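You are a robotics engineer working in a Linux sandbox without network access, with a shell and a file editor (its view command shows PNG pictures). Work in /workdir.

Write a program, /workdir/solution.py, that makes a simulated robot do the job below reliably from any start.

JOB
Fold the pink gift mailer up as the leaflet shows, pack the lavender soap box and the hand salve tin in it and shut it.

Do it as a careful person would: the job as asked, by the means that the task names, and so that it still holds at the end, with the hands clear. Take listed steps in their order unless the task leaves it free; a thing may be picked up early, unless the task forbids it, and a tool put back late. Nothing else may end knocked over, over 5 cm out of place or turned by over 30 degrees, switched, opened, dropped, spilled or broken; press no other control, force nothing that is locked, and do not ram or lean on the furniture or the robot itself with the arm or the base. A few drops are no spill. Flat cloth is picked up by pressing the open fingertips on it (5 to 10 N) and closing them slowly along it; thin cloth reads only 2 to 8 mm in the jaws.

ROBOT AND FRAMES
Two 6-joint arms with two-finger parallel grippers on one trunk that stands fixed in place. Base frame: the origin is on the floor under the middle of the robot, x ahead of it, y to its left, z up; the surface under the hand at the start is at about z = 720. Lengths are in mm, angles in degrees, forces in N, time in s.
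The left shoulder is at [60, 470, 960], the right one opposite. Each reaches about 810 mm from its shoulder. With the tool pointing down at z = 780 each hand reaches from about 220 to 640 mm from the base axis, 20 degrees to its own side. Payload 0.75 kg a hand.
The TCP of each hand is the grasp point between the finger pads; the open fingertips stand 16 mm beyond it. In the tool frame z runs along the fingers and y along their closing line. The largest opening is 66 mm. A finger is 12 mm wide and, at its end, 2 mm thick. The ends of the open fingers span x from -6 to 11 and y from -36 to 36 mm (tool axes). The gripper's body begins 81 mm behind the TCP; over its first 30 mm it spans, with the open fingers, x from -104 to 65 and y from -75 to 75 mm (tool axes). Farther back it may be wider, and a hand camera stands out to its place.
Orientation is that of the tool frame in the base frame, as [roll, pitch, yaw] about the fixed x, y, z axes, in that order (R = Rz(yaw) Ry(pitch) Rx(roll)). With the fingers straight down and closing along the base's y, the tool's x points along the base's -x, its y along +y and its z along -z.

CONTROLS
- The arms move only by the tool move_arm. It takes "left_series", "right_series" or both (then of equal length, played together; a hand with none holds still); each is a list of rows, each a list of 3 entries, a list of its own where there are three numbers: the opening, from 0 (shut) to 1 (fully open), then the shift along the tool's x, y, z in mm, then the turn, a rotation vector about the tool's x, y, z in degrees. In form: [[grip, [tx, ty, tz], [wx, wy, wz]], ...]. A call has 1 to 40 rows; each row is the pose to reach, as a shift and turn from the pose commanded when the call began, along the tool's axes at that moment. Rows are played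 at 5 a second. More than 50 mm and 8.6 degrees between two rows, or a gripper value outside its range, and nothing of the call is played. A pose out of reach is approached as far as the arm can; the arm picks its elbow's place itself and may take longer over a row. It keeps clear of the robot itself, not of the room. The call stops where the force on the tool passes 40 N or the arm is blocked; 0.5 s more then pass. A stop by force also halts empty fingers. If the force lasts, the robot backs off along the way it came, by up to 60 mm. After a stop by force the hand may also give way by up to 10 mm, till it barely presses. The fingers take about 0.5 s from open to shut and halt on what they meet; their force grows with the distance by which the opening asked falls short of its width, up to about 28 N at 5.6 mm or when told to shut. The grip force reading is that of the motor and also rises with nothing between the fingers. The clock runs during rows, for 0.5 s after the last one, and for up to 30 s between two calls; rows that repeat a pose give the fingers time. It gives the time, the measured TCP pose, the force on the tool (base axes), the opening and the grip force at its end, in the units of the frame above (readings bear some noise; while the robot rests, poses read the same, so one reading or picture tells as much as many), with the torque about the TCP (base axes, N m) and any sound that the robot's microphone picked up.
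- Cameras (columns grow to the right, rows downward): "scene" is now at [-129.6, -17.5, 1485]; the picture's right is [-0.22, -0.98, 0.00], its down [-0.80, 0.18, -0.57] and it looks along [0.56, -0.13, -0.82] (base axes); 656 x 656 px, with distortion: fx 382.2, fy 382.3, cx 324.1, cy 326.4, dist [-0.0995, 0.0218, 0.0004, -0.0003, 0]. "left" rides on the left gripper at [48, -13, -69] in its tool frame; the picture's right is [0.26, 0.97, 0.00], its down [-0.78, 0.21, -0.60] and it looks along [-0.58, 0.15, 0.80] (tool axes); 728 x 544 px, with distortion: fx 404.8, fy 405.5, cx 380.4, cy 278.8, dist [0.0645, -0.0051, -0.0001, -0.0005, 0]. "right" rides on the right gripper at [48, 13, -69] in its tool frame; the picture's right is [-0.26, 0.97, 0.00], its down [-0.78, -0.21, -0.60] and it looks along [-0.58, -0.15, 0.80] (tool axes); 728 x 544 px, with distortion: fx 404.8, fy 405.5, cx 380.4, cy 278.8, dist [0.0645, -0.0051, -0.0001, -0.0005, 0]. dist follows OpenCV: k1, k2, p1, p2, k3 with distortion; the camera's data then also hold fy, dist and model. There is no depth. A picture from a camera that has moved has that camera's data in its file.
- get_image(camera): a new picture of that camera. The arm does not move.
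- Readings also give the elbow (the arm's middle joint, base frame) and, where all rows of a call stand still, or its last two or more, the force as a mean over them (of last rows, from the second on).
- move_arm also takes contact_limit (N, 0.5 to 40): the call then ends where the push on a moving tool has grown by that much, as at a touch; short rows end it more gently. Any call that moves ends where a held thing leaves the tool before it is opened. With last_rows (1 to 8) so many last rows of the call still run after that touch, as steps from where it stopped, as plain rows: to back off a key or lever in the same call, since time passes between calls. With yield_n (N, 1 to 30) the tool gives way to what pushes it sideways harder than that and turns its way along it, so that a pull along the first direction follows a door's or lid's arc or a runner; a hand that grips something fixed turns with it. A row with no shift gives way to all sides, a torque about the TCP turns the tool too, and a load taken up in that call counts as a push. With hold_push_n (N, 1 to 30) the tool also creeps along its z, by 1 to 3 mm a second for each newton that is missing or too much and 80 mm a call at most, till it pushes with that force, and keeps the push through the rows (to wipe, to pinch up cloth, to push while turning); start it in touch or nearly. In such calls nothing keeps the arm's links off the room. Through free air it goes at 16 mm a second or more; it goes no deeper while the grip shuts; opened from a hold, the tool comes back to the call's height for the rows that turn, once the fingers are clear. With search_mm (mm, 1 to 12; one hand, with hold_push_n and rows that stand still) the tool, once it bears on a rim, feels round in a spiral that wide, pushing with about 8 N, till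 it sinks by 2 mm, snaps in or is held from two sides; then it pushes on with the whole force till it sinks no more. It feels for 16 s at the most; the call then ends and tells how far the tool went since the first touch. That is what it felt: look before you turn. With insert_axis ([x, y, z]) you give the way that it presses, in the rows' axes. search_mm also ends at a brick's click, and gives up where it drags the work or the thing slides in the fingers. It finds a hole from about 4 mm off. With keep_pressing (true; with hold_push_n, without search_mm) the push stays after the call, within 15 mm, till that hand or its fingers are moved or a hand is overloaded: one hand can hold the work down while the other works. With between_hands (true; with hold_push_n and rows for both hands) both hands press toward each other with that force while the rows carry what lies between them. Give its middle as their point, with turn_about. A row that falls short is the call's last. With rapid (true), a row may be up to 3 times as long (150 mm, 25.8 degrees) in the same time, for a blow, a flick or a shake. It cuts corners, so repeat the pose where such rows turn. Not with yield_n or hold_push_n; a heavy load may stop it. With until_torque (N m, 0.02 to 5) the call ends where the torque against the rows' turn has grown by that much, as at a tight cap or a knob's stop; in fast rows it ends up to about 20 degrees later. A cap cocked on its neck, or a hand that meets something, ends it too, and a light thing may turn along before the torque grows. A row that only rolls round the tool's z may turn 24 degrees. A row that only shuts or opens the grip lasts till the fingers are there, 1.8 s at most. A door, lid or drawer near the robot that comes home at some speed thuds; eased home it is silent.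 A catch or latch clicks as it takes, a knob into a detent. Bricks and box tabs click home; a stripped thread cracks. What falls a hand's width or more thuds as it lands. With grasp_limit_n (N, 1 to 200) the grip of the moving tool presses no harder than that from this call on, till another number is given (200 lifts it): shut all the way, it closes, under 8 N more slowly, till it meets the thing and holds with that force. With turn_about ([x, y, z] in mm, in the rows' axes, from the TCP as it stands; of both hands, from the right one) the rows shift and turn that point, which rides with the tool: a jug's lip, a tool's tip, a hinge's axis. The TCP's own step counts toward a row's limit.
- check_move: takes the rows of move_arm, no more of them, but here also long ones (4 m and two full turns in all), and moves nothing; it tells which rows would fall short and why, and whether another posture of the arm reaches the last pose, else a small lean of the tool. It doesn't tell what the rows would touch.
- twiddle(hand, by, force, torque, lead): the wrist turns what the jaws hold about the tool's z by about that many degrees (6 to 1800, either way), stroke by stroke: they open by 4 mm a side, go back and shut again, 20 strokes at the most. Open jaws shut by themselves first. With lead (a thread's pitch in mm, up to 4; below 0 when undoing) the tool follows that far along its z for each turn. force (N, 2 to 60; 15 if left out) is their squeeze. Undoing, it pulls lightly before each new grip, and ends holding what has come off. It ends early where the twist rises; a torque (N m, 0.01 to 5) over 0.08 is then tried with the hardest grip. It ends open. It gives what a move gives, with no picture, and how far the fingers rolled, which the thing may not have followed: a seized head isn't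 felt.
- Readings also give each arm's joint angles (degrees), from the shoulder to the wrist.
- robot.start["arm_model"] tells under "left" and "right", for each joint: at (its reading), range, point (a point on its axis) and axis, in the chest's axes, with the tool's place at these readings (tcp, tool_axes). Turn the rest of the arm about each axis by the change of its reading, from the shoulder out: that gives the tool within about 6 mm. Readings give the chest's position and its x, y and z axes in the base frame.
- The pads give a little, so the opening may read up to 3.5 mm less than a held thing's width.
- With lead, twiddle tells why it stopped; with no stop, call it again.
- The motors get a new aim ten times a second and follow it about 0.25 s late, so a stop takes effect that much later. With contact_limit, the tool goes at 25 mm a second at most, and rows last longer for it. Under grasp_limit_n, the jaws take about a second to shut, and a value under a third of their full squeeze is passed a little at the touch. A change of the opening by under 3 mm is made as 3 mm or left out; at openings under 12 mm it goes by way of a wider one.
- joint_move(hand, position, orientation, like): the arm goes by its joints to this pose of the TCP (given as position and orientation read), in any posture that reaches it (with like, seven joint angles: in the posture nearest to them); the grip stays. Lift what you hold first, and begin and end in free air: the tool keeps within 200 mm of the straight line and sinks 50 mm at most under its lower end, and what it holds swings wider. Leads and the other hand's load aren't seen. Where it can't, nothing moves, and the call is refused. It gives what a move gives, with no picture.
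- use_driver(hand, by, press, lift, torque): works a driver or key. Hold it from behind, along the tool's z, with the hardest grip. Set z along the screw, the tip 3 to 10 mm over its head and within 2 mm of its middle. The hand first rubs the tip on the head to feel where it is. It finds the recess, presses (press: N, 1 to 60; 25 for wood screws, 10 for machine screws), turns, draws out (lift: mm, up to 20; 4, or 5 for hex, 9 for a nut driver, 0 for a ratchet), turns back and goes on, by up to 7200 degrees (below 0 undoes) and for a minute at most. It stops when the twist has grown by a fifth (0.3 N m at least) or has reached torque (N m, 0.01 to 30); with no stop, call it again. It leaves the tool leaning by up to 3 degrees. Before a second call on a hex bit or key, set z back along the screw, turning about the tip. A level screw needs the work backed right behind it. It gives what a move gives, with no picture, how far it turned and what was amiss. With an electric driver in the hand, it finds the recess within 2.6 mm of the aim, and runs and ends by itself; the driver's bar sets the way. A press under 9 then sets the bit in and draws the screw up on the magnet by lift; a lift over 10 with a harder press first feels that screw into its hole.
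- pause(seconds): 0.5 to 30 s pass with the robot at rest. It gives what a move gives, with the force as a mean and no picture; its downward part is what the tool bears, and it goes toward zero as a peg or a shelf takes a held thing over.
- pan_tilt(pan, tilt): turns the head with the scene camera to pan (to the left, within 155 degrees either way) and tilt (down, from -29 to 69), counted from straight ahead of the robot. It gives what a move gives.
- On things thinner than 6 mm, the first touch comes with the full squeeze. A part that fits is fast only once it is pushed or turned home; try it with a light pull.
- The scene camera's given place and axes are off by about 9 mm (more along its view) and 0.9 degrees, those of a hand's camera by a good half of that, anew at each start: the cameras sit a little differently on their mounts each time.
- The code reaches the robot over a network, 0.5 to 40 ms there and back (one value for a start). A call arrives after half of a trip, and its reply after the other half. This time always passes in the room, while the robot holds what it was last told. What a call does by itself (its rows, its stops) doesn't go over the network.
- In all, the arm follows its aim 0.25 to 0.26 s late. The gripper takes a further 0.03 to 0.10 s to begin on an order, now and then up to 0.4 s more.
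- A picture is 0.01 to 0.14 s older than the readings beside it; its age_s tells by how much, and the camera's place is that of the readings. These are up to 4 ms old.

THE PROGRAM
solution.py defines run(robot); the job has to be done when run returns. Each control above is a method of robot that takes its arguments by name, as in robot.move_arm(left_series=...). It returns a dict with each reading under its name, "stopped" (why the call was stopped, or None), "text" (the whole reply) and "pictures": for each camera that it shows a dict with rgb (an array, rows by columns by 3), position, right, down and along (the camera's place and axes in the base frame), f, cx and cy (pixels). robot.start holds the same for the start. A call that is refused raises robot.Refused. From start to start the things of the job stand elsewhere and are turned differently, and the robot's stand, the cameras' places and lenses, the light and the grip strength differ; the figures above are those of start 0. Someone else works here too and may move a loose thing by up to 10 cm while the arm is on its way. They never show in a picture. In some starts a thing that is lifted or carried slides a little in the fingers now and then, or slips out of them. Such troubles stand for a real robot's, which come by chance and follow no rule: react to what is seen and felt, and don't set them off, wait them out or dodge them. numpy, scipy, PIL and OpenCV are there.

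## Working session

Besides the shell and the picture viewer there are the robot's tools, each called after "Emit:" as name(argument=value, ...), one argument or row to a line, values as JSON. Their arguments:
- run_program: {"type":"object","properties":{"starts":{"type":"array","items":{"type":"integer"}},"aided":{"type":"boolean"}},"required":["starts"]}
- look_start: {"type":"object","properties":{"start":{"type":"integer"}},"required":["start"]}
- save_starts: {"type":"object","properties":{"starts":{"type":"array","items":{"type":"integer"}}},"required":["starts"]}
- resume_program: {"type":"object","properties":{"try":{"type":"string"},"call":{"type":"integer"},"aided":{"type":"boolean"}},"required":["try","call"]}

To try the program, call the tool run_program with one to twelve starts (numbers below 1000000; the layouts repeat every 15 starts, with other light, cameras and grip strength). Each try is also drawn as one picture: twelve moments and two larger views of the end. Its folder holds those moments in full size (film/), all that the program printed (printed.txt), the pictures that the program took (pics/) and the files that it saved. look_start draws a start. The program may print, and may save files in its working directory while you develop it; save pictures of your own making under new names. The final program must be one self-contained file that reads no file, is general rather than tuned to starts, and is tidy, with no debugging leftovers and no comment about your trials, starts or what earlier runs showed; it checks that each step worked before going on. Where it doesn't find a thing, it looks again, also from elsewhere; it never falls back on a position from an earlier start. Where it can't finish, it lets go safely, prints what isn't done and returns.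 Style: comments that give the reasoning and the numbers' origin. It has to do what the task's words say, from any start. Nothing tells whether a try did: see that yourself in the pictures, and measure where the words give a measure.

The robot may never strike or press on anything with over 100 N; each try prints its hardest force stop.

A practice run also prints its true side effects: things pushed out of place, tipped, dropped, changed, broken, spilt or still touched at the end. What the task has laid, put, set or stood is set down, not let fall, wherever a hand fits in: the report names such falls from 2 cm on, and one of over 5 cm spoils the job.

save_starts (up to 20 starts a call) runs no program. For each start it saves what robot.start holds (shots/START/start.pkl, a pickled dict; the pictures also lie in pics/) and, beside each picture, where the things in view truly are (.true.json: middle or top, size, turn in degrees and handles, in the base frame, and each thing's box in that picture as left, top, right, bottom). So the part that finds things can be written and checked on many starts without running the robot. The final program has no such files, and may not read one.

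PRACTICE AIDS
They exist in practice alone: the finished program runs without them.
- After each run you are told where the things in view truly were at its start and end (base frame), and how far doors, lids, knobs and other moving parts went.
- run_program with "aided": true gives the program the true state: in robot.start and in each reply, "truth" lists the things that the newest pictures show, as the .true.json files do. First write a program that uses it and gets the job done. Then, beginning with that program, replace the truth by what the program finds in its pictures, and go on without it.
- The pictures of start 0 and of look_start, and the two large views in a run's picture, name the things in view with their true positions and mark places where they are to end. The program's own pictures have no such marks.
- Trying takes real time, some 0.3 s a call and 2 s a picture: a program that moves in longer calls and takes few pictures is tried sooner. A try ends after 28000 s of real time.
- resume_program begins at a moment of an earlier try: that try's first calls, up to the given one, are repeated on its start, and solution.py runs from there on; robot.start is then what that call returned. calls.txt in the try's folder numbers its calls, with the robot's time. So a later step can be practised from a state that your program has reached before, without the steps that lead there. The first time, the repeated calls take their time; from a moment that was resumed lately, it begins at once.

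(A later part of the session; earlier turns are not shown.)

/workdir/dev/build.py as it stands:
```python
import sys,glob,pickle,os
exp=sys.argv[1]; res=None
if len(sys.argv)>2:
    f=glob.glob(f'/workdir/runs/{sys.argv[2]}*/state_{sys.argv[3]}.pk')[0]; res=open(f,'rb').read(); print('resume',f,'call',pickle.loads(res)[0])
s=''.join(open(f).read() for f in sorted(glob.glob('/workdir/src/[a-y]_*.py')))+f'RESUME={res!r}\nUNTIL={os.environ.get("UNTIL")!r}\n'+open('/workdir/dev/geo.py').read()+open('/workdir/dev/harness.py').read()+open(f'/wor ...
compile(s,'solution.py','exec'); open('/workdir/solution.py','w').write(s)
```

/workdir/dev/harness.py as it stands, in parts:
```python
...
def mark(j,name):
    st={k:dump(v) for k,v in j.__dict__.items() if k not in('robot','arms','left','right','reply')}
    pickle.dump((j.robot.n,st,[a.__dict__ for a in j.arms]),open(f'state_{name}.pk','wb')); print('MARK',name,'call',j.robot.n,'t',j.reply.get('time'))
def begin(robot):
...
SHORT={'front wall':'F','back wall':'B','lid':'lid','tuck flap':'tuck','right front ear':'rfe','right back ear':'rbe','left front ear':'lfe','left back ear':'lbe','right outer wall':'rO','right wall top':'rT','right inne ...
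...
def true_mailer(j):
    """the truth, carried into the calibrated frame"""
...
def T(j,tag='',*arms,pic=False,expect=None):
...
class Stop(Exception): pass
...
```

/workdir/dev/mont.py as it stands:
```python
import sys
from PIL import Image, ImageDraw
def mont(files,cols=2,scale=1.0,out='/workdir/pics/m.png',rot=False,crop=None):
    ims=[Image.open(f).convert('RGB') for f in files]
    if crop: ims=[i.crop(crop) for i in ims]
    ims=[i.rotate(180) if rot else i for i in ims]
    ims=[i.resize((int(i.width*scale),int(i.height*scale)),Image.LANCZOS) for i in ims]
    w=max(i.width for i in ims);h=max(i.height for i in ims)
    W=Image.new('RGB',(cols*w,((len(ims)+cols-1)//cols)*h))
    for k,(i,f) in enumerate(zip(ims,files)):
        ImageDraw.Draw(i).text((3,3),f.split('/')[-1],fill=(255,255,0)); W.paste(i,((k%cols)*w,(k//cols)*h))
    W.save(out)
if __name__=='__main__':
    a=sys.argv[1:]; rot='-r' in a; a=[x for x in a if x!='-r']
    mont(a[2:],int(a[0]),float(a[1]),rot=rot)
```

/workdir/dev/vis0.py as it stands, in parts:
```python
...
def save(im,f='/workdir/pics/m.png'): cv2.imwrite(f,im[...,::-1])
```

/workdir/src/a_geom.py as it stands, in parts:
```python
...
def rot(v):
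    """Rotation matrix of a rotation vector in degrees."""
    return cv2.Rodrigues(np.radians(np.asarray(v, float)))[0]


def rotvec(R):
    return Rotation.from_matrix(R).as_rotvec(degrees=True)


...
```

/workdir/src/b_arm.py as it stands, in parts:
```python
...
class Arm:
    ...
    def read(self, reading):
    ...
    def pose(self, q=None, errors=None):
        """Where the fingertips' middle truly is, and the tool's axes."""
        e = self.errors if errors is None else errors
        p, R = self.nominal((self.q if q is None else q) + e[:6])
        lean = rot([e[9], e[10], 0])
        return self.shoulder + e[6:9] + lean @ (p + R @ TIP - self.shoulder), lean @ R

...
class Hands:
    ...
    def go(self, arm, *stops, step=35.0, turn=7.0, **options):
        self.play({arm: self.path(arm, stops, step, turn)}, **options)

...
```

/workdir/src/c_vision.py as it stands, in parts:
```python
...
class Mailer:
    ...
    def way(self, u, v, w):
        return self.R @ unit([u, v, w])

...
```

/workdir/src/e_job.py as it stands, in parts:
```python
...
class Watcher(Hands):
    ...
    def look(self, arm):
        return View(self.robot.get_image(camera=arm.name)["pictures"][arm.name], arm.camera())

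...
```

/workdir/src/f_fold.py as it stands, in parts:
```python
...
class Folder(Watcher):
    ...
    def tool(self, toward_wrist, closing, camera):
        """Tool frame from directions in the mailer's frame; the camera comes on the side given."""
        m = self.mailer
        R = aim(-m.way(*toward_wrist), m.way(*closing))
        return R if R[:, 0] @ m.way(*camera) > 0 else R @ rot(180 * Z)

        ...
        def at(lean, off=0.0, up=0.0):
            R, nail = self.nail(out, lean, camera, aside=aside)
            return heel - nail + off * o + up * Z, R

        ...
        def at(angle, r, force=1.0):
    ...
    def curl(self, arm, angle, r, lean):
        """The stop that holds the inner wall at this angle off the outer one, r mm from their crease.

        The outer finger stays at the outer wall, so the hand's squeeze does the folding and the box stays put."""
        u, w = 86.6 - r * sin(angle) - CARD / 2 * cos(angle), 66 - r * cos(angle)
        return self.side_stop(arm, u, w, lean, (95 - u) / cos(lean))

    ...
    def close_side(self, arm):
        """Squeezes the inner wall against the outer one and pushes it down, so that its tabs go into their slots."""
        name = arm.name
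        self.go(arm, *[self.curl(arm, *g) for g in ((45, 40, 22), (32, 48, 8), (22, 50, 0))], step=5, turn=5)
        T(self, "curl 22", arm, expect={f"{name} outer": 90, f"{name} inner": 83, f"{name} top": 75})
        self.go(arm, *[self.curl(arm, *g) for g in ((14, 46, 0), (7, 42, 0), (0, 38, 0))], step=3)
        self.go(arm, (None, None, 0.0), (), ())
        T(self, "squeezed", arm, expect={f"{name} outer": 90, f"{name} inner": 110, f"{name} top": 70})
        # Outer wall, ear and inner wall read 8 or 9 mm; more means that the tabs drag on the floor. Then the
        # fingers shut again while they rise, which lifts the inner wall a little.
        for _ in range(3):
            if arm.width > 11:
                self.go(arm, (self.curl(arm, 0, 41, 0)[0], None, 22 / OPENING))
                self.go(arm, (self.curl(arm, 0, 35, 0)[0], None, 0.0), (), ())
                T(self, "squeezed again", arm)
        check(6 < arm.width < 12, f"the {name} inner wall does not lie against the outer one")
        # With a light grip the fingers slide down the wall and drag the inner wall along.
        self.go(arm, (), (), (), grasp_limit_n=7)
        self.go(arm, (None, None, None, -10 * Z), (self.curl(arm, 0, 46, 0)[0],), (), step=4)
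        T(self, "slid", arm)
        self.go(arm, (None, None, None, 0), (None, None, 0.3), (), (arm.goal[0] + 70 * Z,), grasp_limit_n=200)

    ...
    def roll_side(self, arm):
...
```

Emit:
run_program(
  starts=[0,3],
  aided=true,
)

```text
start 0: the program ran to its end; ended at 456 s after 196 calls; force stops 0; side effects: none; picture: runs/068_start0/film.png
truly, at the start (base frame, mm): pink gift mailer middle [312.0, -7.0, 721.0], turned -114.0 degrees; lavender soap box middle [301.0, -417.0, 733.0], turned -76.0 degrees; pink gift mailer inside top [316.0, -9.0, 723.0], turned -114.0 degrees; hand salve tin middle [393.0, -401.0, 732.0], turned -80.0 degrees; pink gift mailer front wall middle [229.0, 29.0, 721.0], turned to 0.0 degrees (shut 90.0, open 0.0); pink gift mailer right outer wall middle [262.0, -122.0, 721.0], turned to -0.0 degrees (shut 90.0, open 0.0); pink gift mailer back wall middle [395.0, -43.0, 721.0], turned to -0.0 degrees (shut 90.0, open 0.0); pink gift mailer right wall top middle [248.0, -154.0, 721.0], turned to 0.0 degrees (shut 90.0, open 0.0); pink gift mailer right back ear middle [347.0, -149.0, 721.0], turned to 0.0 degrees (shut 90.0, open 0.0); pink gift mailer left outer wall middle [362.0, 107.0, 721.0], turned to -0.0 degrees (shut 90.0, open 0.0); pink gift mailer right inner wall middle [234.0, -185.0, 721.0], turned to 0.0 degrees (shut 90.0, open 0.0); outer shower door middle [168.0, -645.0, 944.0], slid to 0.0 (shut 0.0, open 580.0); pink gift mailer left front ear middle [276.0, 135.0, 721.0], turned to -0.0 degrees (shut 90.0, open 0.0); pink gift mailer left back ear middle [440.0, 64.0, 721.0], turned to 0.0 degrees (shut 90.0, open 0.0); pink gift mailer left wall top middle [376.0, 139.0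, 721.0], turned to 0.0 degrees (shut 90.0, open 0.0); pink gift mailer lid middle [476.0, -79.0, 721.0], turned to -0.0 degrees (shut 90.0, open 0.0)
truly, at the end (base frame, mm): pink gift mailer middle [317.0, -125.0, 780.0], turned -65.0 degrees; lavender soap box middle [301.0, -417.0, 733.0], turned -76.0 degrees; pink gift mailer inside top [319.0, -124.0, 776.0], turned -65.0 degrees; hand salve tin middle [393.0, -401.0, 732.0], turned -80.0 degrees; pink gift mailer right front ear middle [380.0, -198.0, 823.0], turned to 81.6 degrees (shut 90.0, open 0.0); pink gift mailer right outer wall middle [387.0, -216.0, 784.0], turned to 52.0 degrees (shut 90.0, open 0.0); pink gift mailer right wall top middle [421.0, -222.0, 790.0], turned to 39.7 degrees (shut 90.0, open 0.0); pink gift mailer front wall middle [333.0, -117.0, 848.0], turned to 81.9 degrees (shut 90.0, open 0.0); pink gift mailer right inner wall middle [422.0, -189.0, 793.0], turned to 65.3 degrees (shut 90.0, open 0.0); pink gift mailer right back ear middle [395.0, -193.0, 747.0], turned to 79.1 degrees (shut 90.0, open 0.0); bamboo gift tray middle [346.0, -409.0, 725.0], turned -80.0 degrees; pink gift mailer back wall middle [355.0, -106.0, 722.0], turned to 79.0 degrees (shut 90.0, open 0.0); pink gift mailer left front ear middle [299.0, -29.0, 823.0], turned to 80.8 degrees (shut 90.0, open 0.0); pink gift mailer right lid wing middle [481.0, -163.0, 722.0], turned to 1.2 degrees (shut 90.0, open 0.0); pink gift mailer left inner wall middle [236.0, 52.0, 780.0], turned to 0.9 degrees (shut 90.0, open 0.0); pink gift mailer left wall top middle [249.0, 20.0, 780.0], turned to 1.0 degrees (shut 90.0, open 0.0)
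truly, parts that move: pink gift mailer front wall turns from 90 (shut) to 0 (open) degrees: 0 at the start, 0 to 148 on the way, 81.9 at the end; pink gift mailer right outer wall turns from 90 (shut) to 0 (open) degrees: -0 at the start, -0.1 to 90.4 on the way, 52 at the end; pink gift mailer back wall turns from 90 (shut) to 0 (open) degrees: -0 at the start, -0 to 142.2 on the way, 79 at the end; pink gift mailer right wall top turns from 90 (shut) to 0 (open) degrees: 0 at the start, -0.6 to 73.8 on the way, 39.7 at the end; pink gift mailer right back ear turns from 90 (shut) to 0 (open) degrees: 0 at the start, -50.7 to 156.9 on the way, 79.1 at the end; pink gift mailer left outer wall turns from 90 (shut) to 0 (open) degrees: -0 at the start, -4.7 to 1.1 on the way, 1.1 at the end; pink gift mailer right inner wall turns from 90 (shut) to 0 (open) degrees: 0 at the start, 0 to 113 on the way, 65.3 at the end; outer shower door slides from 0 (shut) to 580 (open) mm: 0 at the start, 0 to 0 on the way, 0 at the end
er:0
[155] tilted: rfe=83 rT=11 rI=23 | off [-1.5 -0. ] 0.1 | r miss [ 1 0 -0] F [ 5 -2 17] w 64 f-/right back ear:-5 f-/right front ear:-6 f-/right outer:1 f-/right top:-0 f+/right inner:-0 f-/right inner:1
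   see [400.8  14.3 -89.9] 0.96 {'back': 75} err [ 0.  -1.6  0.1]
[170] under: F=88 B=84 lid=1 rfe=81 rT=8 rI=20 rW=2 | off [-2.6 0. ] 0.3 | r miss [ 2 -0 1] F [6 1 0] w 0
[171] up: F=84 B=80 rfe=88 rbe=87 rO=78 rT=8 rI=22 | off [-2.6 0. ] 0.3 | r miss [-1 -1 1] F [ 2 -3 2] w 25
[173] curl 60: B=81 rfe=90 rbe=96 rO=90 rT=73 rI=41 | off [-2.6 0. ] 0.3 | r miss [-1 3 5] F [ 3 -2 3] w 47 f+/right inner:-0 d405/right wing:-2
[175] curl 22: rbe=89 rO=89 rT=70 rI=88 | off [-5.7 -1. ] 1.1 | r miss [-3 1 2] F [ 2 -2 2] w 28 f+/right inner:-1
   MSG 176 stopped in row 9 (right hand): the held thing left the tool; the commanded pose is now the measured one
[178] squeezed: B=83 rO=90 rT=67 rI=113 | off [-0.4 -2.1] 0.7 tilt 2 z 725.0 | r miss [ 1 -0 -1] F [-4 3 1] w 8 f-/right outer:1 f+/right top:-0 f+/right inner:-2
[180] slid: | off [ 2.3 -2.9] 0.3 | r miss [ 4 -2 -2] F [ 2 -2 10] w 9 f+/right top:1 f+/right inner:-2
   see [436.1  10.9 -81.7] 0.54 {'back': 88} err [43.5  3.8  6.4]
   see [436.2  10.6 -81.6] 0.54 {'back': 88} err [43.6  3.5  6.5]
RETRY 182 the mailer is not to be seen as it should be [('roll_side', 1296), ('update', 888)]
[182] failed: F=83 rT=63 rI=106 lO=1 | off [ 7.2 -8.3] 1.8 tilt 17 z 772.0
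MARK fail1 call 182 t 439.4
   see [ 428.6   36.3 -109. ] 0.09 {'back': 93} err [107.8 164.3 -43.7]
   see [ 386.7 -108.2  -64.6] 0.26 {'back': 92} err [65.8 19.8  0.7]
RETRY 192 the mailer is not to be seen as it should be [('roll_side', 1273), ('update', 888)]
[192] failed: B=79 rfe=82 rbe=79 rO=52 rT=40 rI=65 | off [142.2 -80.2] 24.6 tilt 79 z 780.0
MARK fail2 call 192 t 453.7
   see [ 421.9   29.7 -104.3] 0.11 {'back': 91} err [101.1 157.7 -39.1]
   see [ 386.8 -108.1  -64.7] 0.25 {'back': 93} err [66.  19.9  0.6]
RETRY 194 the mailer is not to be seen as it should be [('roll_side', 1273), ('update', 888)]
[194] failed: | off [142.2 -80.2] 24.6 tilt 79 z 780.0
MARK fail3 call 194 t 455.0
   see [ 434.4   48.2 -110.1] 0.10 {'back': 93} err [113.6 176.2 -44.9]
   see [ 386.9 -108.5  -64.7] 0.27 {'back': 93} err [66.1 19.5  0.6]
RETRY 196 the mailer is not to be seen as it should be [('roll_side', 1273), ('update', 888)]
[196] failed: | off [142.2 -80.2] 24.6 tilt 79 z 780.0
MARK fail4 call 196 t 456.2
STOP the mailer is not to be seen as it should be

start 3: the program ran to its end; ended at 782 s after 330 calls; force stops 0; side effects: none; picture: runs/068_start3/film.png
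truly, at the start (base frame, mm): pink gift mailer middle [303.0, -16.0, 721.0], turned -66.0 degrees; lavender soap box middle [325.0, -408.0, 733.0], turned -46.0 degrees; pink gift mailer inside top [307.0, -14.0, 723.0], turned -66.0 degrees; hand salve tin middle [396.0, -349.0, 732.0], turned -50.0 degrees; pink gift mailer back wall middle [386.0, 21.0, 721.0], turned to -0.0 degrees (shut 90.0, open 0.0); pink gift mailer right back ear middle [432.0, -86.0, 721.0], turned to 0.0 degrees (shut 90.0, open 0.0); pink gift mailer right outer wall middle [354.0, -130.0, 721.0], turned to -0.0 degrees (shut 90.0, open 0.0); pink gift mailer left back ear middle [338.0, 126.0, 721.0], turned to 0.0 degrees (shut 90.0, open 0.0); pink gift mailer lid middle [467.0, 57.0, 721.0], turned to -0.0 degrees (shut 90.0, open 0.0); pink gift mailer front wall middle [221.0, -53.0, 721.0], turned to 0.0 degrees (shut 90.0, open 0.0); pink gift mailer left outer wall middle [252.0, 98.0, 721.0], turned to -0.0 degrees (shut 90.0, open 0.0); pink gift mailer right wall top middle [368.0, -162.0, 721.0], turned to 0.0 degrees (shut 90.0, open 0.0); pink gift mailer right lid wing middle [511.0, -39.0, 721.0], turned to 0.0 degrees (shut 90.0, open 0.0); pink gift mailer right front ear middle [269.0, -158.0, 721.0], turned to -0.0 degrees (shut 90.0, open 0.0); pink gift mailer left wall top middle [238.0, 130.0, 721.0], turned to 0.0 degrees (shut 90.0, open 0.0); pink gift mailer left lid wing middle [425.0, 154.0, 721.0], turned to 0.0 degrees (shut 90.0, open 0.0)
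truly, at the end (base frame, mm): pink gift mailer middle [390.0, -17.0, 721.0], turned -88.0 degrees; pink gift mailer inside top [394.0, -17.0, 723.0], turned -88.0 degrees; bamboo gift tray middle [359.0, -380.0, 725.0], turned -50.0 degrees; pink gift mailer right wall top middle [393.0, -108.0, 784.0], turned to 93.7 degrees (shut 90.0, open 0.0); pink gift mailer right front ear middle [360.0, -109.0, 752.0], turned to 89.5 degrees (shut 90.0, open 0.0); pink gift mailer right outer wall middle [393.0, -111.0, 753.0], turned to 89.6 degrees (shut 90.0, open 0.0); pink gift mailer right lid wing middle [393.0, -100.0, 759.0], turned to 89.0 degrees (shut 90.0, open 0.0); pink gift mailer right inner wall middle [393.0, -104.0, 753.0], turned to 85.6 degrees (shut 90.0, open 0.0); pink gift mailer left wall top middle [387.0, 73.0, 785.0], turned to 87.2 degrees (shut 90.0, open 0.0); pink gift mailer right back ear middle [425.0, -107.0, 751.0], turned to 89.5 degrees (shut 90.0, open 0.0); pink gift mailer left outer wall middle [387.0, 76.0, 753.0], turned to 89.6 degrees (shut 90.0, open 0.0); pink gift mailer left inner wall middle [387.0, 69.0, 754.0], turned to 92.1 degrees (shut 90.0, open 0.0); pink gift mailer left lid wing middle [388.0, 64.0, 759.0], turned to 90.3 degrees (shut 90.0, open 0.0); pink gift mailer left back ear middle [419.0, 74.0, 751.0], turned to 89.5 degrees (shut 90.0, open 0.0); pink gift mailer lid middle [390.0, -17.0, 782.0], turned to 91.4 degrees (shut 90.0, open 0.0); pink gift mailer front wall middle [331.0, -19.0, 753.0], turned to 89.3 degrees (shut 90.0, open 0.0)
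truly, parts that move: pink gift mailer back wall turns from 90 (shut) to 0 (open) degrees: -0 at the start, -0 to 143.8 on the way, 90.9 at the end; pink gift mailer right back ear turns from 90 (shut) to 0 (open) degrees: 0 at the start, -51 to 156.4 on the way, 89.5 at the end; pink gift mailer right outer wall turns from 90 (shut) to 0 (open) degrees: -0 at the start, -0 to 90.4 on the way, 89.6 at the end; pink gift mailer left back ear turns from 90 (shut) to 0 (open) degrees: 0 at the start, -17.1 to 157.2 on the way, 89.5 at the end; pink gift mailer lid turns from 90 (shut) to 0 (open) degrees: -0 at the start, -7.1 to 91.4 on the way, 91.4 at the end; pink gift mailer front wall turns from 90 (shut) to 0 (open) degrees: 0 at the start, 0 to 149.7 on the way, 89.3 at the end; pink gift mailer left outer wall turns from 90 (shut) to 0 (open) degrees: -0 at the start, -3.2 to 90.3 on the way, 89.6 at the end; pink gift mailer right wall top turns from 90 (shut) to 0 (open) degrees: 0 at the start, -0.9 to 94.9 on the way, 93.7 at the end
9 lid=-1 tuck=1 rW=13 | off [ -0.9 -11.1] -1.2
MARK fail1 call 266 t 611.3
   MSG 274 the right forearm leant on something, up to 11 N
   MSG 275 the right forearm leant on something, up to 12 N
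   see [379.4   0.4 -92.9] 0.85 {'back': 91} err [-0.6  0.3 -0.7]
   see [380.    2.5 -92.4] 0.91 {'back': 90} err [-0.7 -0.5  0.1]
   see [385.3 -13.8 -90.5] 0.86 {'back': 91} err [-0.5  0.2 -0.8]
[285] pinched: B=92 lid=2 tuck=-1 rT=84 | off [0.6 0.4] 0.4 | l miss [ 2 1 -2] F [0 1 9] w 2 f+/tuck:-5
   see [384.9 -13.8 -90.4] 0.84 {'back': 92} err [-0.8  0.6 -0.3]
[288] right wing squeezed: B=90 lid=0 tuck=0 rI=95 rW=172 | off [-0.6 -1.2] -0.3 | r miss [ 2 2 -5] F [ 5 -5 3] w 7 f-/lid:1 f+/right wing:-1
   see [383.7 -13.8 -90.4] 0.91 {'back': 91, 'right wing': 79} err [-0.7 -0.3  0. ]
[292] DONE the right wing: rW=78 | off [-0.3 0.7] -0.0
MARK rwing call 292 t 663.8
   see [383.8 -14.  -90.4] 0.85 {'back': 91} err [-0.7 -0.5  0.1]
[296] pinched: lid=1 | off [-0.5 -0.1] 0.3 | r miss [-4 1 -4] F [ 1 -1 10] w 2 f+/tuck:1 f-/tuck:-1
   see [383.7 -14.3 -90.3] 0.83 {'back': 91} err [ 0.  -0.9 -0.3]
[299] left wing squeezed: lW=172 | off [-0.8 0.1] 0.0 | l miss [-3 0 0] F [-7 -6 5] w 7 f+/lid:-0 f+/left wing:1 f-/left wing:-0
   see [383.4 -14.2 -90.3] 0.79 {'back': 91, 'left wing': 91} err [-0.6 -0.7  0. ]
[303] DONE the left wing: lW=90 | off [-0.7 0.6] -0.0
MARK lwing call 303 t 697.1
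   see [383.6 -14.3 -90.2] 0.78 {'back': 91} err [-0.5 -0.7  0.2]
   see [383.5 -14.2 -90.2] 0.79 {'back': 91} err [-0.4 -0.6  0.1]
[310] pinched: tuck=-1 | off [-0.6 0.4] -0.1 | r miss [-4 1 -4] F [-0 -0 10] w 2 f+/tuck:0 f-/tuck:-1
[311] tuck 100: lid=7 tuck=94 | off [-0.9 1.2] 0.1 | r miss [-4 -2 2] F [ 3 -5 6] w 2 f-/tuck:-2 f-/right wing:0
   see [384.1 -14.  -89.9] 0.71 {'back': 91, 'tuck': 54} err [-0.6 -0.7  0.1]
MARK flaps call 316 t 729.4
[318] lid 48: lid=48 tuck=60 rT=95 rW=88 | off [ 3. -6.4] -3.8 tilt 1 z 722.0 | r miss [-3 -1 -2] F [-4 4 0] w 66 f+/lid:1 | l miss [-2 -1 -1] F [-1 1 14] w 66 f+/left outer:-1 f+/left top:-1
[319] tuck 118: lid=55 tuck=111 rT=94 rI=86 | off [1.6 4.6] 1.8 | r miss [-2 -0 -1] F [ 1 -5 4] w 36 f-/tuck:1
[320] in: lid=77 tuck=101 | off [1.6 4.6] 1.8 | r miss [-1 0 -2] F [ 1 -4 4] w 54 f-/tuck:0
[322] press: lid=91 tuck=88 rW=89 | off [1.6 4.6] 1.8 | r miss [-0 4 0] F [ 4 -0 11] w 66 f+/lid:-0
   see [388.1 -16.2 -88.3] 0.90 {'back': 90} err [-0.6 -0.2  0.1]
   lid 90
[329] DONE shutting the lid: | off [-0.2 0.6] -0.1
MARK shut call 329 t 777.5
```

```bash
cd /workdir && grep -v "   see" runs/068_start3/printed.txt | sed -n '/DONE the left ears/,/fail1/p' | cut -c1-230; python3 dev/mont.py 2 1.6 runs/068_start0/p18[12]_scene.png 2>/dev/null || ls runs/068_start0; python3 - <<'E'
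from PIL import Image
import glob
a=Image.open('/workdir/runs/068_start0/p182_scene.png').crop((180,150,480,420)).resize((900,810))
f=sorted(glob.glob('/workdir/runs/068_start3/p2[56]*_scene.png'))[-1]; print(f)
b=Image.open(f).crop((160,150,460,420)).resize((900,810))
W=Image.new('RGB',(1800,810)); W.paste(a,(0,0)); W.paste(b,(900,0)); W.save('/workdir/pics/m.png')
E
```

```text
[139] DONE the left ears: B=76 lfe=82 | off [-0.4 0.9] -0.3
MARK lears call 139 t 328.2
[148] nipped: | off [-0.1 0.5] -0.2 | r miss [1 0 1] F [ 1 -1 15] w 66 f+/right inner:-1
[149] tilted: rfe=86 rT=14 rI=20 | off [-0.1 0.5] -0.2 | r miss [1 1 2] F [ 6 -3 20] w 65 f-/right back ear:-5 f-/right front ear:-6 f-/right outer:1 f-/right top:1 f+/right inner:-0
[163] under: F=89 B=85 lid=1 rfe=83 rT=7 rI=18 rW=1 | off [-1.1 0.5] -0.0 | r miss [5 1 1] F [ 7 -0 -1] w 0 f+/right inner:1
[164] up: F=86 B=80 rfe=88 rbe=87 rO=81 rT=9 | off [-1.1 0.5] -0.0 | r miss [-2 -1 1] F [ 3 -2 2] w 25
[166] curl 60: B=82 rfe=90 rbe=95 rO=90 rT=79 rI=37 | off [-1.1 0.5] -0.0 | r miss [0 4 5] F [ 3 -2 0] w 46 f-/right outer:1 f+/right inner:1 d405/right wing:-5
[168] curl 22: B=84 rbe=89 rO=89 rT=89 rI=70 | off [-4.9 -1.7] 2.1 | r miss [-3 0 2] F [ 3 -3 3] w 28 f+/right inner:-0
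   MSG 169 stopped in row 9 (right hand): the held thing left the tool; the commanded pose is now the measured one
[171] squeezed: rO=90 rT=70 rI=110 | off [ 0.4 -0.6] 0.8 | r miss [ 2 -1 -0] F [-1 1 -0] w 8 f-/right outer:1 f+/right top:-0 f+/right inner:-2
[173] slid: rT=80 rI=100 | off [ 0.4 -0.6] 0.8 | r miss [ 2 -2 -2] F [-0 -1 9] w 9 f-/right outer:1 f+/right inner:-1
   MSG 177 heard: click, click
[177] seated: F=88 B=88 rT=88 rI=92 | off [-0.3 0.8] 0.3 | r miss [0 0 1] F [-3 2 18] w 0 f-/right top:1
[179] DONE the right wall: | off [0. 0.5] 0.3
MARK right call 179 t 432.0
[189] nipped: | off [-0.2 0.6] -0.1 | l miss [-4 1 0] F [-5 -3 24] w 60 f+/left top:0 f+/left inner:-0 f-/left inner:-2
[190] tilted: lI=32 | off [-0.2 0.6] -0.1 | l miss [-3 2 -1] F [-7 -3 21] w 59 f+/left back ear:-3 f+/left front ear:-5 f+/left top:1 f+/left inner:1 f-/left inner:-1
[200] under: F=91 B=89 lT=6 lI=23 lW=1 | off [0.3 0.7] 0.2 | l miss [ 1 -0 -2] F [-2 1 -1] w 0 f-/left inner:-0
[201] up: F=89 lfe=89 lbe=88 lO=79 lT=7 lI=25 | off [0.3 0.7] 0.2 | l miss [ 1 -0 -5] F [-3 -3 2] w 25 f-/left inner:-0
[203] curl 60: lfe=90 lbe=90 lO=90 lT=88 lI=37 | off [0.3 0.7] 0.2 | l miss [-0 1 -2] F [-0 0 1] w 45 f+/left outer:0 f-/left inner:0 d405/left wing:-6
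[205] curl 22: rT=87 lO=89 lT=98 lI=63 | off [ 5.3 -10.3] -8.6 | l miss [ 2 -0 -3] F [-2 -2 2] w 27 d405/lid:-1 d405/tuck:-1 f+/left outer:-2 f+/left top:-2 f-/left inner:-1
   MSG 206 stopped in row 9 (left hand): the held thing left the tool; the commanded pose is now the measured one
[208] squeezed: lT=76 lI=104 | off [-1.2 3.8] 0.4 | l miss [-1 0 -0] F [3 2 0] w 8 f+/left outer:-1 f+/left top:1 f-/left top:1 f-/left inner:-1
   MSG 210 heard: click, click
[210] slid: lT=81 lI=100 | off [-2.4 1.8] 0.4 | l miss [-3 -1 -1] F [-0 0 8] w 9 d405/tuck:1 f+/left outer:0 f-/left inner:-0
[214] seated: lT=87 lI=92 | off [0.2 0.8] -0.1 | l miss [-2 1 -0] F [ 3 1 19] w 0 d405/tuck:-1 f+/left outer:1 f+/left top:0 f-/left top:-1 f+/left inner:1 f-/left inner:-0
[216] DONE the left wall: | off [-0.2 0.3] -0.2
MARK left call 216 t 524.1
   lavender soap box at u 394.2 v -62.4 skew 0.72
   lavender soap box shift 0.9 [ 324.1 -406.5  723. ] 134
[228] at: B=90 rT=86 rI=94 | off [-0.2 0.7] -0.0 | r miss [-2 -1 -1] F [ 1 -5 10] w 65
[229] gripped: | off [-0.2 0.7] -0.0 | r miss [-3 2 -1] F [-0 -1 4] w 50
[230] over: | off [-0.1 0.7] -0.0 | r miss [-1 -1 -6] F [ 6 -3 0] w 50
[232] down: lid=0 | off [-2.2 1.4] -0.2 | r miss [-3 -0 -0] F [ 8 -4 8] w 50 d405/lid:-1 f+/left top:0 f+/left inner:0
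   lavender soap box at u -31.2 v -2.1 skew 0.01
[239] DONE packing the soap: | off [-0.2 0.3] 0.2
MARK soap call 239 t 558.6
   hand salve tin at u 339.6 v 9.8 skew 0.00
   hand salve tin shift 1.1 [ 396.4 -348.1  723. ] 61
[245] at: | off [-0.2 0.5] 0.2 | r miss [-2 -2 -1] F [ 2 -3 6] w 65
[246] gripped: | off [-0.2 0.5] 0.2 | r miss [-3 1 -1] F [-0 -1 6] w 48
[247] over: | off [-0.4 0.5] 0.2 | r miss [-2 -3 -5] F [ 4 -2 1] w 48
[249] down: | off [-3.6 2.7] 0.0 | r miss [-5 0 2] F [ 7 -5 10] w 48 d405/lid:1 d405/tuck:1 f-/right top:1 f-/right inner:1
   hand salve tin at u 27.2 v -4.2 skew 0.00
[256] DONE packing the tin: | off [-0. 1.3] -0.0
MARK tin call 256 t 583.7
[260] pinched: B=88 lid=-1 tuck=2 | off [0.2 1.2] -0.1 | l miss [3 1 0] F [ 2 2 10] w 2 f-/tuck:-5
[263] right wing squeezed: B=90 lid=-7 tuck=3 rW=15 | off [-25.7 -15.5] -9.6 tilt 1 z 722.0 | r miss [-0 0 -6] F [ 1 -3 1] w 0
RETRY 266 the fingers missed the right wing [('fold_wing', 1459), ('check', 57)]
[266] failed: B=89 lid=-1 tuck=1 rW=13 | off [ -0.9 -11.1] -1.2
MARK fail1 call 266 t 611.3
/workdir/runs/068_start3/p261_scene.png
```

View /workdir/pics/m.png

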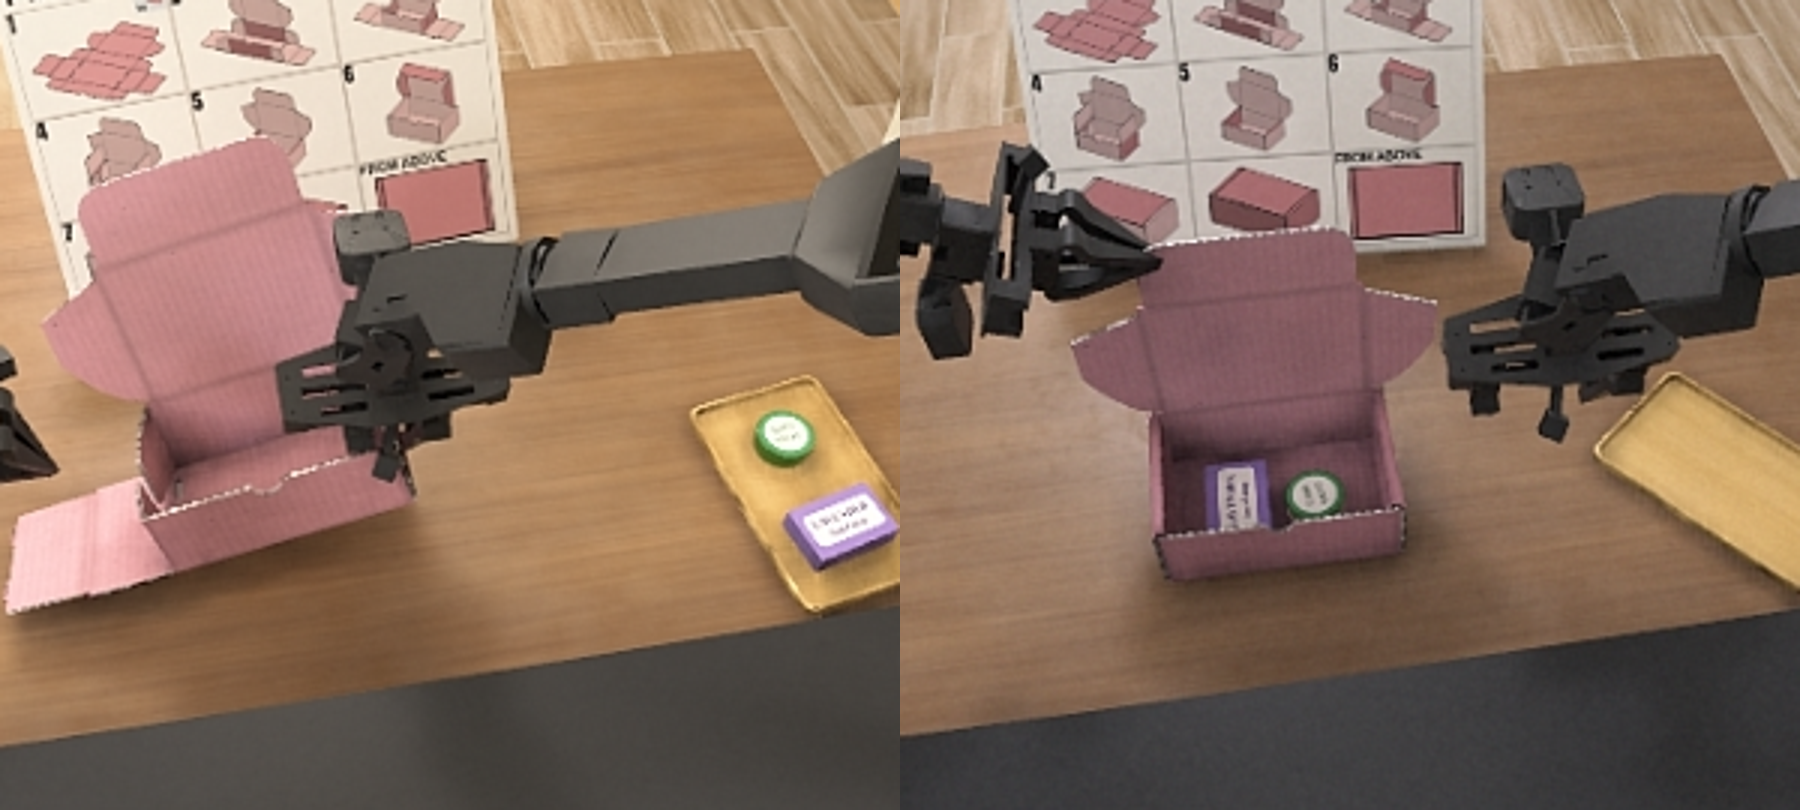

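```bash
cd /workdir && grep MARK runs/068_start0/printed.txt | tr '\n' ' '; python3 - <<'E'
p='src/f_fold.py'; s=open(p).read()
s=s.replace('''        self.go(arm, *[self.curl(arm, *g) for g in ((14, 46, 0)''','''        mark(self, "curl " + name)
        self.go(arm, *[self.curl(arm, *g) for g in ((14, 46, 0)''')
s=s.replace('''        # Outer wall, ear and inner wall read 8 or 9 mm; more''','''        mark(self, "sq" + name)
        # Outer wall, ear and inner wall read 8 or 9 mm; more''').replace('"curl " + name','"curl" + name')
open(p,'w').write(s)
E
cat > dev/e41.py <<'E'
def show(j,tag,arm):
    t=j.robot.truth; n=arm.name
    print(tag,j.robot.n,' '.join(f"{SHORT[k]}={t[k]['now']:.1f}{'' if t[k]['n']==j.robot.n else '?'}" for k in ('front wall','back wall',n+' front ear',n+' back ear',n+' outer wall',n+' wall top',n+' inner wall') if k in t),'w',arm.width,'tip',(j.mailer.R.T@(arm.pose()[0]-true_mailer(j).at(0,0))).round(1),'F',(j.mailer.R.T@arm.force).round(),'lean',rotvec(arm.pose()[1]@arm.goal[1].T)@j.mailer.R,'tilt',t['pink gift mailer']['tilt'])
def run(robot):
    j=begin(robot); arm=j.right; mk=G_mark=mark
    import builtins
    def stop(jj,name):
        G_mark(jj,name)
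        if name=='sqright': raise Stop()
    globals()['mark']=stop
    try: j.roll_side(arm)
    except Stop: pass
    show(j,'sq',arm)
    j.go(arm,(),(),(),grasp_limit_n=7); show(j,'7N',arm)
    for r in (41,44,47,50):
        j.go(arm,(j.curl(arm,0,r,0)[0],None,None,-10*Z),()); show(j,f'slid {r}',arm)
    j.go(arm,(None,None,None,0),(),(),grasp_limit_n=3); show(j,'3N',arm)
    j.go(arm,(j.curl(arm,0,55,0)[0],None,None,-4*Z),()); show(j,f'slid',arm)
    j.go(arm,(None,None,13/66,0),(),(),grasp_limit_n=200); show(j,'13',arm)
E
python3 dev/build.py e41 068_start0 lears
```

```text
MARK cal call 35 t 48.7 MARK moved call 60 t 127.6 MARK back call 82 t 186.3 MARK front call 109 t 264.6 MARK rears call 124 t 291.5 MARK lears call 139 t 326.8 MARK fail1 call 182 t 439.4 MARK fail2 call 192 t 453.7 MARK fail3 call 194 t 455.0 MARK fail4 call 196 t 456.2 resume /workdir/runs/068_start0/state_lears.pk call 139
```

Emit:
resume_program(
  try="runs/068_start0",
  call=139,
  aided=true,
)

```text
start 0: the program ran to its end; ended at 444 s after 47 calls; force stops 0; side effects: gift mailer right side is still touched; gift mailer right inner is still touched; picture: runs/069_start0/film.png
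truly, at the start (base frame, mm): pink gift mailer middle [312.0, -7.0, 721.0], turned -114.0 degrees; lavender soap box middle [301.0, -417.0, 733.0], turned -76.0 degrees; pink gift mailer inside top [316.0, -9.0, 723.0], turned -114.0 degrees; hand salve tin middle [393.0, -401.0, 732.0], turned -80.0 degrees; pink gift mailer front wall middle [229.0, 29.0, 721.0], turned to 0.0 degrees (shut 90.0, open 0.0); pink gift mailer right outer wall middle [262.0, -122.0, 721.0], turned to -0.0 degrees (shut 90.0, open 0.0); pink gift mailer back wall middle [395.0, -43.0, 721.0], turned to -0.0 degrees (shut 90.0, open 0.0); pink gift mailer right wall top middle [248.0, -154.0, 721.0], turned to 0.0 degrees (shut 90.0, open 0.0); pink gift mailer right back ear middle [347.0, -149.0, 721.0], turned to 0.0 degrees (shut 90.0, open 0.0); pink gift mailer left outer wall middle [362.0, 107.0, 721.0], turned to -0.0 degrees (shut 90.0, open 0.0); pink gift mailer right inner wall middle [234.0, -185.0, 721.0], turned to 0.0 degrees (shut 90.0, open 0.0); outer shower door middle [168.0, -645.0, 944.0], slid to 0.0 (shut 0.0, open 580.0); pink gift mailer left front ear middle [276.0, 135.0, 721.0], turned to -0.0 degrees (shut 90.0, open 0.0); pink gift mailer left back ear middle [440.0, 64.0, 721.0], turned to 0.0 degrees (shut 90.0, open 0.0); pink gift mailer left wall top middle [376.0, 139.0, 721.0], turned to 0.0 degrees (shut 90.0, open 0.0); pink gift mailer lid middle [476.0, -79.0, 721.0], turned to -0.0 degrees (shut 90.0, open 0.0)
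truly, at the end (base frame, mm): pink gift mailer middle [396.0, 17.0, 722.0], turned -89.0 degrees; lavender soap box middle [301.0, -417.0, 733.0], turned -76.0 degrees; pink gift mailer inside top [400.0, 17.0, 723.0], turned -89.0 degrees; hand salve tin middle [393.0, -401.0, 732.0], turned -80.0 degrees; pink gift mailer right outer wall middle [397.0, -77.0, 754.0], turned to 89.9 degrees (shut 90.0, open 0.0); pink gift mailer right front ear middle [361.0, -74.0, 754.0], turned to 89.6 degrees (shut 90.0, open 0.0); pink gift mailer right inner wall middle [397.0, -69.0, 756.0], turned to 110.7 degrees (shut 90.0, open 0.0); pink gift mailer right wall top middle [397.0, -73.0, 786.0], turned to 67.2 degrees (shut 90.0, open 0.0); pink gift mailer right back ear middle [434.0, -73.0, 755.0], turned to 89.6 degrees (shut 90.0, open 0.0); pink gift mailer front wall middle [334.0, 15.0, 753.0], turned to 84.4 degrees (shut 90.0, open 0.0); pink gift mailer left lid wing middle [468.0, 123.0, 842.0], turned to 0.0 degrees (shut 90.0, open 0.0); pink gift mailer left front ear middle [358.0, 110.0, 754.0], turned to 81.1 degrees (shut 90.0, open 0.0); pink gift mailer back wall middle [459.0, 18.0, 753.0], turned to 82.7 degrees (shut 90.0, open 0.0); pink gift mailer left back ear middle [431.0, 112.0, 755.0], turned to 80.5 degrees (shut 90.0, open 0.0); pink gift mailer left wall top middle [393.0, 176.0, 722.0], turned to 0.5 degrees (shut 90.0, open 0.0); pink gift mailer left inner wall middle [392.0, 211.0, 722.0], turned to 0.3 degrees (shut 90.0, open 0.0)
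truly, parts that move: pink gift mailer front wall turns from 90 (shut) to 0 (open) degrees: 0 at the start, 0 to 148 on the way, 84.4 at the end; pink gift mailer right outer wall turns from 90 (shut) to 0 (open) degrees: -0 at the start, -0.1 to 90.4 on the way, 89.9 at the end; pink gift mailer back wall turns from 90 (shut) to 0 (open) degrees: -0 at the start, -0 to 142.2 on the way, 82.7 at the end; pink gift mailer right wall top turns from 90 (shut) to 0 (open) degrees: 0 at the start, -0.4 to 74.6 on the way, 67.2 at the end; pink gift mailer right back ear turns from 90 (shut) to 0 (open) degrees: 0 at the start, -50.7 to 156.9 on the way, 89.6 at the end; pink gift mailer left outer wall turns from 90 (shut) to 0 (open) degrees: -0 at the start, -4.7 to 1 on the way, 0 at the end; pink gift mailer right inner wall turns from 90 (shut) to 0 (open) degrees: 0 at the start, 0 to 112.5 on the way, 110.7 at the end; outer shower door slides from 0 (shut) to 580 (open) mm: 0 at the start, 0 to 0 on the way, 0 at the end
.1]
[154] nipped: rfe=81 rbe=79 lfe=82 lbe=81 rI=1 | off [-1.3 -0.5] 0.1 | r miss [ 2 -1 0] F [ 0 0 12] w 65 f-/right top:-0 f+/right inner:0
[155] tilted: rfe=84 rT=11 rI=23 | off [-1.3 -0.5] 0.1 | r miss [ 1 -1 -0] F [ 3 -3 17] w 64 f-/right back ear:-4 f-/right front ear:-6 f-/right outer:1 f-/right top:-0 f+/right inner:-0 f-/right inner:1
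   see [400.6  15.2 -89.8] 0.96 {'back': 75} err [ 0.5 -1.6 -0. ]
[170] under: F=88 B=84 lid=1 tuck=-1 rfe=81 rT=8 rI=20 rW=1 | off [-2.8 0.3] 0.2 | r miss [ 2 -1 0] F [ 6 1 -0] w 0
[171] up: F=84 B=80 rfe=88 rbe=87 rO=79 | off [-2.8 0.3] 0.2 | r miss [-1 -1 0] F [ 3 -2 2] w 25
[173] curl 60: B=81 rfe=90 rbe=96 rO=90 rT=74 rI=39 | off [-2.8 0.3] 0.2 | r miss [-1 3 6] F [ 3 -1 2] w 47 f+/right inner:-0 d405/right wing:-2
[175] curl 22: rbe=89 rO=89 rT=72 rI=87 | off [-4.8 -0.7] 1.0 | r miss [-3 1 1] F [ 3 -2 3] w 28 f+/right inner:-1
MARK curlright call 175 t 428.3
   MSG 176 stopped in row 9 (right hand): the held thing left the tool; the commanded pose is now the measured one
[178] squeezed: B=83 rO=90 rT=68 rI=112 | off [ 0.2 -2.9] 0.7 tilt 2 z 725.0 | r miss [ 2 -1 -1] F [-3 1 -0] w 8 f-/right outer:1 f+/right top:-0 f+/right inner:-2
MARK sqright call 178 t 433.8
sq 178 F=84.4 B=82.7 rfe=89.6 rbe=89.6 rO=90.0 rT=67.5 rI=112.4 w 8.3 tip [ 91.7 -13.   27.3] F [-3.  1. -0.] lean [-0.2 -0.2  0.4] tilt 2
7N 179 F=84.4 B=82.7 rfe=89.6 rbe=89.6 rO=90.0 rT=67.4 rI=112.5 w 8.7 tip [ 91.5 -13.1  27.5] F [-2.  2.  0.] lean [-0.2 -0.2  0.4] tilt 2
slid 41 180 F=84.4 B=82.7 rfe=89.6 rbe=89.6 rO=90.0 rT=67.5 rI=112.5 w 8.7 tip [ 91.5 -14.1  22.5] F [-0. -2.  9.] lean [-0.4 -0.6 -0. ] tilt 0
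slid 44 181 F=84.4 B=82.7 rfe=89.6 rbe=89.6 rO=90.0 rT=67.7 rI=112.2 w 9.0 tip [ 91.6 -13.9  21. ] F [ 2. -2. 11.] lean [-0.3 -0.6 -0.2] tilt 0
slid 47 182 F=84.4 B=82.7 rfe=89.6 rbe=89.6 rO=90.1 rT=68.0 rI=111.9 w 9.2 tip [ 91.7 -13.3  18.9] F [ 3. -1. 12.] lean [-0.1 -0.5 -0.2] tilt 0
slid 50 183 F=84.4 B=82.8 rfe=89.8 rbe=89.8 rO=90.2 rT=68.3 rI=111.7 w 9.0 tip [ 91.7 -13.2  15.9] F [ 2. -1. 12.] lean [-0.1 -0.5 -0.1] tilt 0
3N 184 F=84.4 B=82.8 rfe=89.6 rbe=89.6 rO=90.0 rT=68.8 rI=111.2 w 9.2 tip [ 91.6 -13.8  12.5] F [ 3. -2.  2.] lean [-0.3 -0.4 -0.4] tilt 0
slid 185 F=84.4 B=82.8 rfe=89.6 rbe=89.6 rO=90.0 rT=68.8 rI=111.2 w 9.2 tip [ 91.9 -14.4  10.5] F [ 2. -2.  6.] lean [ 0.   0.2 -0.2] tilt 0
13 186 F=84.4 B=82.7 rfe=89.6 rbe=89.6 rO=89.9 rT=67.2 rI=110.7 w 11.5 tip [ 90.7 -15.1   7.8] F [ 2. -1.  2.] lean [-0.3 -0.1 -0.2] tilt 0
```

```bash
cd /workdir && head -3 dev/e41.py > dev/show.py && cat dev/show.py > dev/e42.py && cat >> dev/e42.py <<'E'
def run(robot):
    j=begin(robot); arm=j.right
    j.look(arm); j.go(j.left,(j.mailer.at(-60,-5,110),j.tool((-1,-.1,.75),(0,1,0),(1,0,1)),1.0)); j.look(j.left)
    j.go(arm,(None,None,None,-10*Z),(None,None,None,-20*Z),()); show(j,f'28N 20',arm); j.look(j.left)
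    j.go(arm,(j.curl(arm,0,42,0)[0],),()); show(j,f'28N 20',arm)
    j.go(arm,(None,None,None,-12*Z),(),grasp_limit_n=12); show(j,f'12N',arm)
    for r,l in ((44,-4),(46,4),(48,-8),(50,8)):
        R=rot(l*j.mailer.way(0,1,0))@j.curl(arm,0,r,0)[1]
        j.go(arm,(j.curl(arm,0,r,0)[0],R,None,-16*Z),()); show(j,f'slid {r} {l}',arm)
    j.look(j.left)
E
python3 dev/build.py e42 069 sqright
```

```text
resume /workdir/runs/069_start0/state_sqright.pk call 178
```

Emit:
resume_program(
  try="runs/069_start0",
  call=178,
  aided=true,
)

```text
start 0: the program ran to its end; ended at 444 s after 12 calls; force stops 0; side effects: gift mailer right side is still touched; gift mailer right inner is still touched; picture: runs/070_start0/film.png
truly, at the start (base frame, mm): pink gift mailer middle [312.0, -7.0, 721.0], turned -114.0 degrees; lavender soap box middle [301.0, -417.0, 733.0], turned -76.0 degrees; pink gift mailer inside top [316.0, -9.0, 723.0], turned -114.0 degrees; hand salve tin middle [393.0, -401.0, 732.0], turned -80.0 degrees; pink gift mailer front wall middle [229.0, 29.0, 721.0], turned to 0.0 degrees (shut 90.0, open 0.0); pink gift mailer right outer wall middle [262.0, -122.0, 721.0], turned to -0.0 degrees (shut 90.0, open 0.0); pink gift mailer back wall middle [395.0, -43.0, 721.0], turned to -0.0 degrees (shut 90.0, open 0.0); pink gift mailer right wall top middle [248.0, -154.0, 721.0], turned to 0.0 degrees (shut 90.0, open 0.0); pink gift mailer right back ear middle [347.0, -149.0, 721.0], turned to 0.0 degrees (shut 90.0, open 0.0); pink gift mailer left outer wall middle [362.0, 107.0, 721.0], turned to -0.0 degrees (shut 90.0, open 0.0); pink gift mailer right inner wall middle [234.0, -185.0, 721.0], turned to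 0.0 degrees (shut 90.0, open 0.0); outer shower door middle [168.0, -645.0, 944.0], slid to 0.0 (shut 0.0, open 580.0); pink gift mailer left front ear middle [276.0, 135.0, 721.0], turned to -0.0 degrees (shut 90.0, open 0.0); pink gift mailer left back ear middle [440.0, 64.0, 721.0], turned to 0.0 degrees (shut 90.0, open 0.0); pink gift mailer left wall top middle [376.0, 139.0, 721.0], turned to 0.0 degrees (shut 90.0, open 0.0); pink gift mailer lid middle [476.0, -79.0, 721.0], turned to -0.0 degrees (shut 90.0, open 0.0)
truly, at the end (base frame, mm): pink gift mailer middle [393.0, 16.0, 730.0], turned -89.0 degrees; lavender soap box middle [301.0, -417.0, 733.0], turned -76.0 degrees; pink gift mailer inside top [397.0, 16.0, 731.0], turned -89.0 degrees; hand salve tin middle [393.0, -401.0, 732.0], turned -80.0 degrees; pink gift mailer right outer wall middle [395.0, -80.0, 753.0], turned to 89.9 degrees (shut 90.0, open 0.0); pink gift mailer right front ear middle [359.0, -78.0, 754.0], turned to 89.6 degrees (shut 90.0, open 0.0); pink gift mailer right inner wall middle [395.0, -74.0, 756.0], turned to 109.0 degrees (shut 90.0, open 0.0); pink gift mailer right wall top middle [395.0, -80.0, 786.0], turned to 71.1 degrees (shut 90.0, open 0.0); pink gift mailer right back ear middle [431.0, -76.0, 755.0], turned to 89.6 degrees (shut 90.0, open 0.0); pink gift mailer left front ear middle [354.0, 105.0, 771.0], turned to 81.1 degrees (shut 90.0, open 0.0); pink gift mailer left back ear middle [427.0, 107.0, 771.0], turned to 80.5 degrees (shut 90.0, open 0.0); pink gift mailer left lid wing middle [464.0, 111.0, 859.0], turned to 0.0 degrees (shut 90.0, open 0.0); pink gift mailer front wall middle [331.0, 11.0, 761.0], turned to 84.4 degrees (shut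 90.0, open 0.0); pink gift mailer left outer wall middle [390.0, 140.0, 742.0], turned to 0.4 degrees (shut 90.0, open 0.0); pink gift mailer lid middle [466.0, 7.0, 849.0], turned to 0.5 degrees (shut 90.0, open 0.0); pink gift mailer left wall top middle [389.0, 175.0, 745.0], turned to 0.5 degrees (shut 90.0, open 0.0)
truly, parts that move: pink gift mailer front wall turns from 90 (shut) to 0 (open) degrees: 0 at the start, 0 to 88.3 on the way, 84.4 at the end; pink gift mailer right outer wall turns from 90 (shut) to 0 (open) degrees: -0 at the start, -0.1 to 90.4 on the way, 89.9 at the end; pink gift mailer back wall turns from 90 (shut) to 0 (open) degrees: -0 at the start, -0 to 83.7 on the way, 83 at the end; pink gift mailer right wall top turns from 90 (shut) to 0 (open) degrees: 0 at the start, -0.4 to 74.6 on the way, 71.1 at the end; pink gift mailer right back ear turns from 90 (shut) to 0 (open) degrees: 0 at the start, 0 to 96 on the way, 89.6 at the end; pink gift mailer left outer wall turns from 90 (shut) to 0 (open) degrees: -0 at the start, -0 to 0.9 on the way, 0.4 at the end; pink gift mailer right inner wall turns from 90 (shut) to 0 (open) degrees: 0 at the start, 0 to 112.5 on the way, 109 at the end; outer shower door slides from 0 (shut) to 580 (open) mm: 0 at the start, 0 to 0 on the way, 0 at the end
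28N 20 182 F=84.4 B=82.7 rfe=89.6 rbe=89.6 rO=90.0 rT=68.3 rI=111.7 w 8.3 tip [ 92.1 -14.1  22.1] F [-4.  4. 13.] lean [-0.6 -0.7 -0. ] tilt 0
28N 20 184 F=84.4 B=82.7 rfe=89.6 rbe=89.6 rO=90.0 rT=68.3 rI=111.7 w 8.3 tip [ 92.1 -13.9  22. ] F [-0. -2. 23.] lean [-0.4 -0.7 -0.2] tilt 0
12N 185 F=84.4 B=82.7 rfe=89.6 rbe=89.6 rO=90.0 rT=68.6 rI=111.4 w 8.7 tip [ 92.2 -13.9  21. ] F [ 2. -1. 12.] lean [-0.5 -0.7 -0.5] tilt 0
slid 44 -4 186 F=84.4 B=82.8 rfe=90.0 rbe=90.0 rO=90.4 rT=68.9 rI=111.1 w 9.0 tip [ 92.1 -13.8  20.5] F [ 4. -2. 16.] lean [-0.4 -0.4 -0.7] tilt 0
slid 46 4 187 F=84.4 B=82.9 rfe=89.6 rbe=89.6 rO=90.0 rT=69.8 rI=110.2 w 9.0 tip [ 91.6 -13.8  18.8] F [-1. -0. 17.] lean [-0.4 -1.  -0.2] tilt 0
slid 48 -8 188 F=84.4 B=83.0 rfe=90.0 rbe=90.1 rO=90.4 rT=70.4 rI=109.7 w 10.3 tip [ 92.7 -13.9  17.2] F [ 7. -4. 17.] lean [-0.6  0.  -0.8] tilt 0
slid 50 8 189 F=84.4 B=83.0? rfe=89.6 rbe=89.6 rO=89.9 rT=71.1 rI=109.0 w 8.7 tip [ 92.2 -14.7  10.2] F [-4.  2. 11.] lean [-0.7 -1.3  0. ] tilt 5
```

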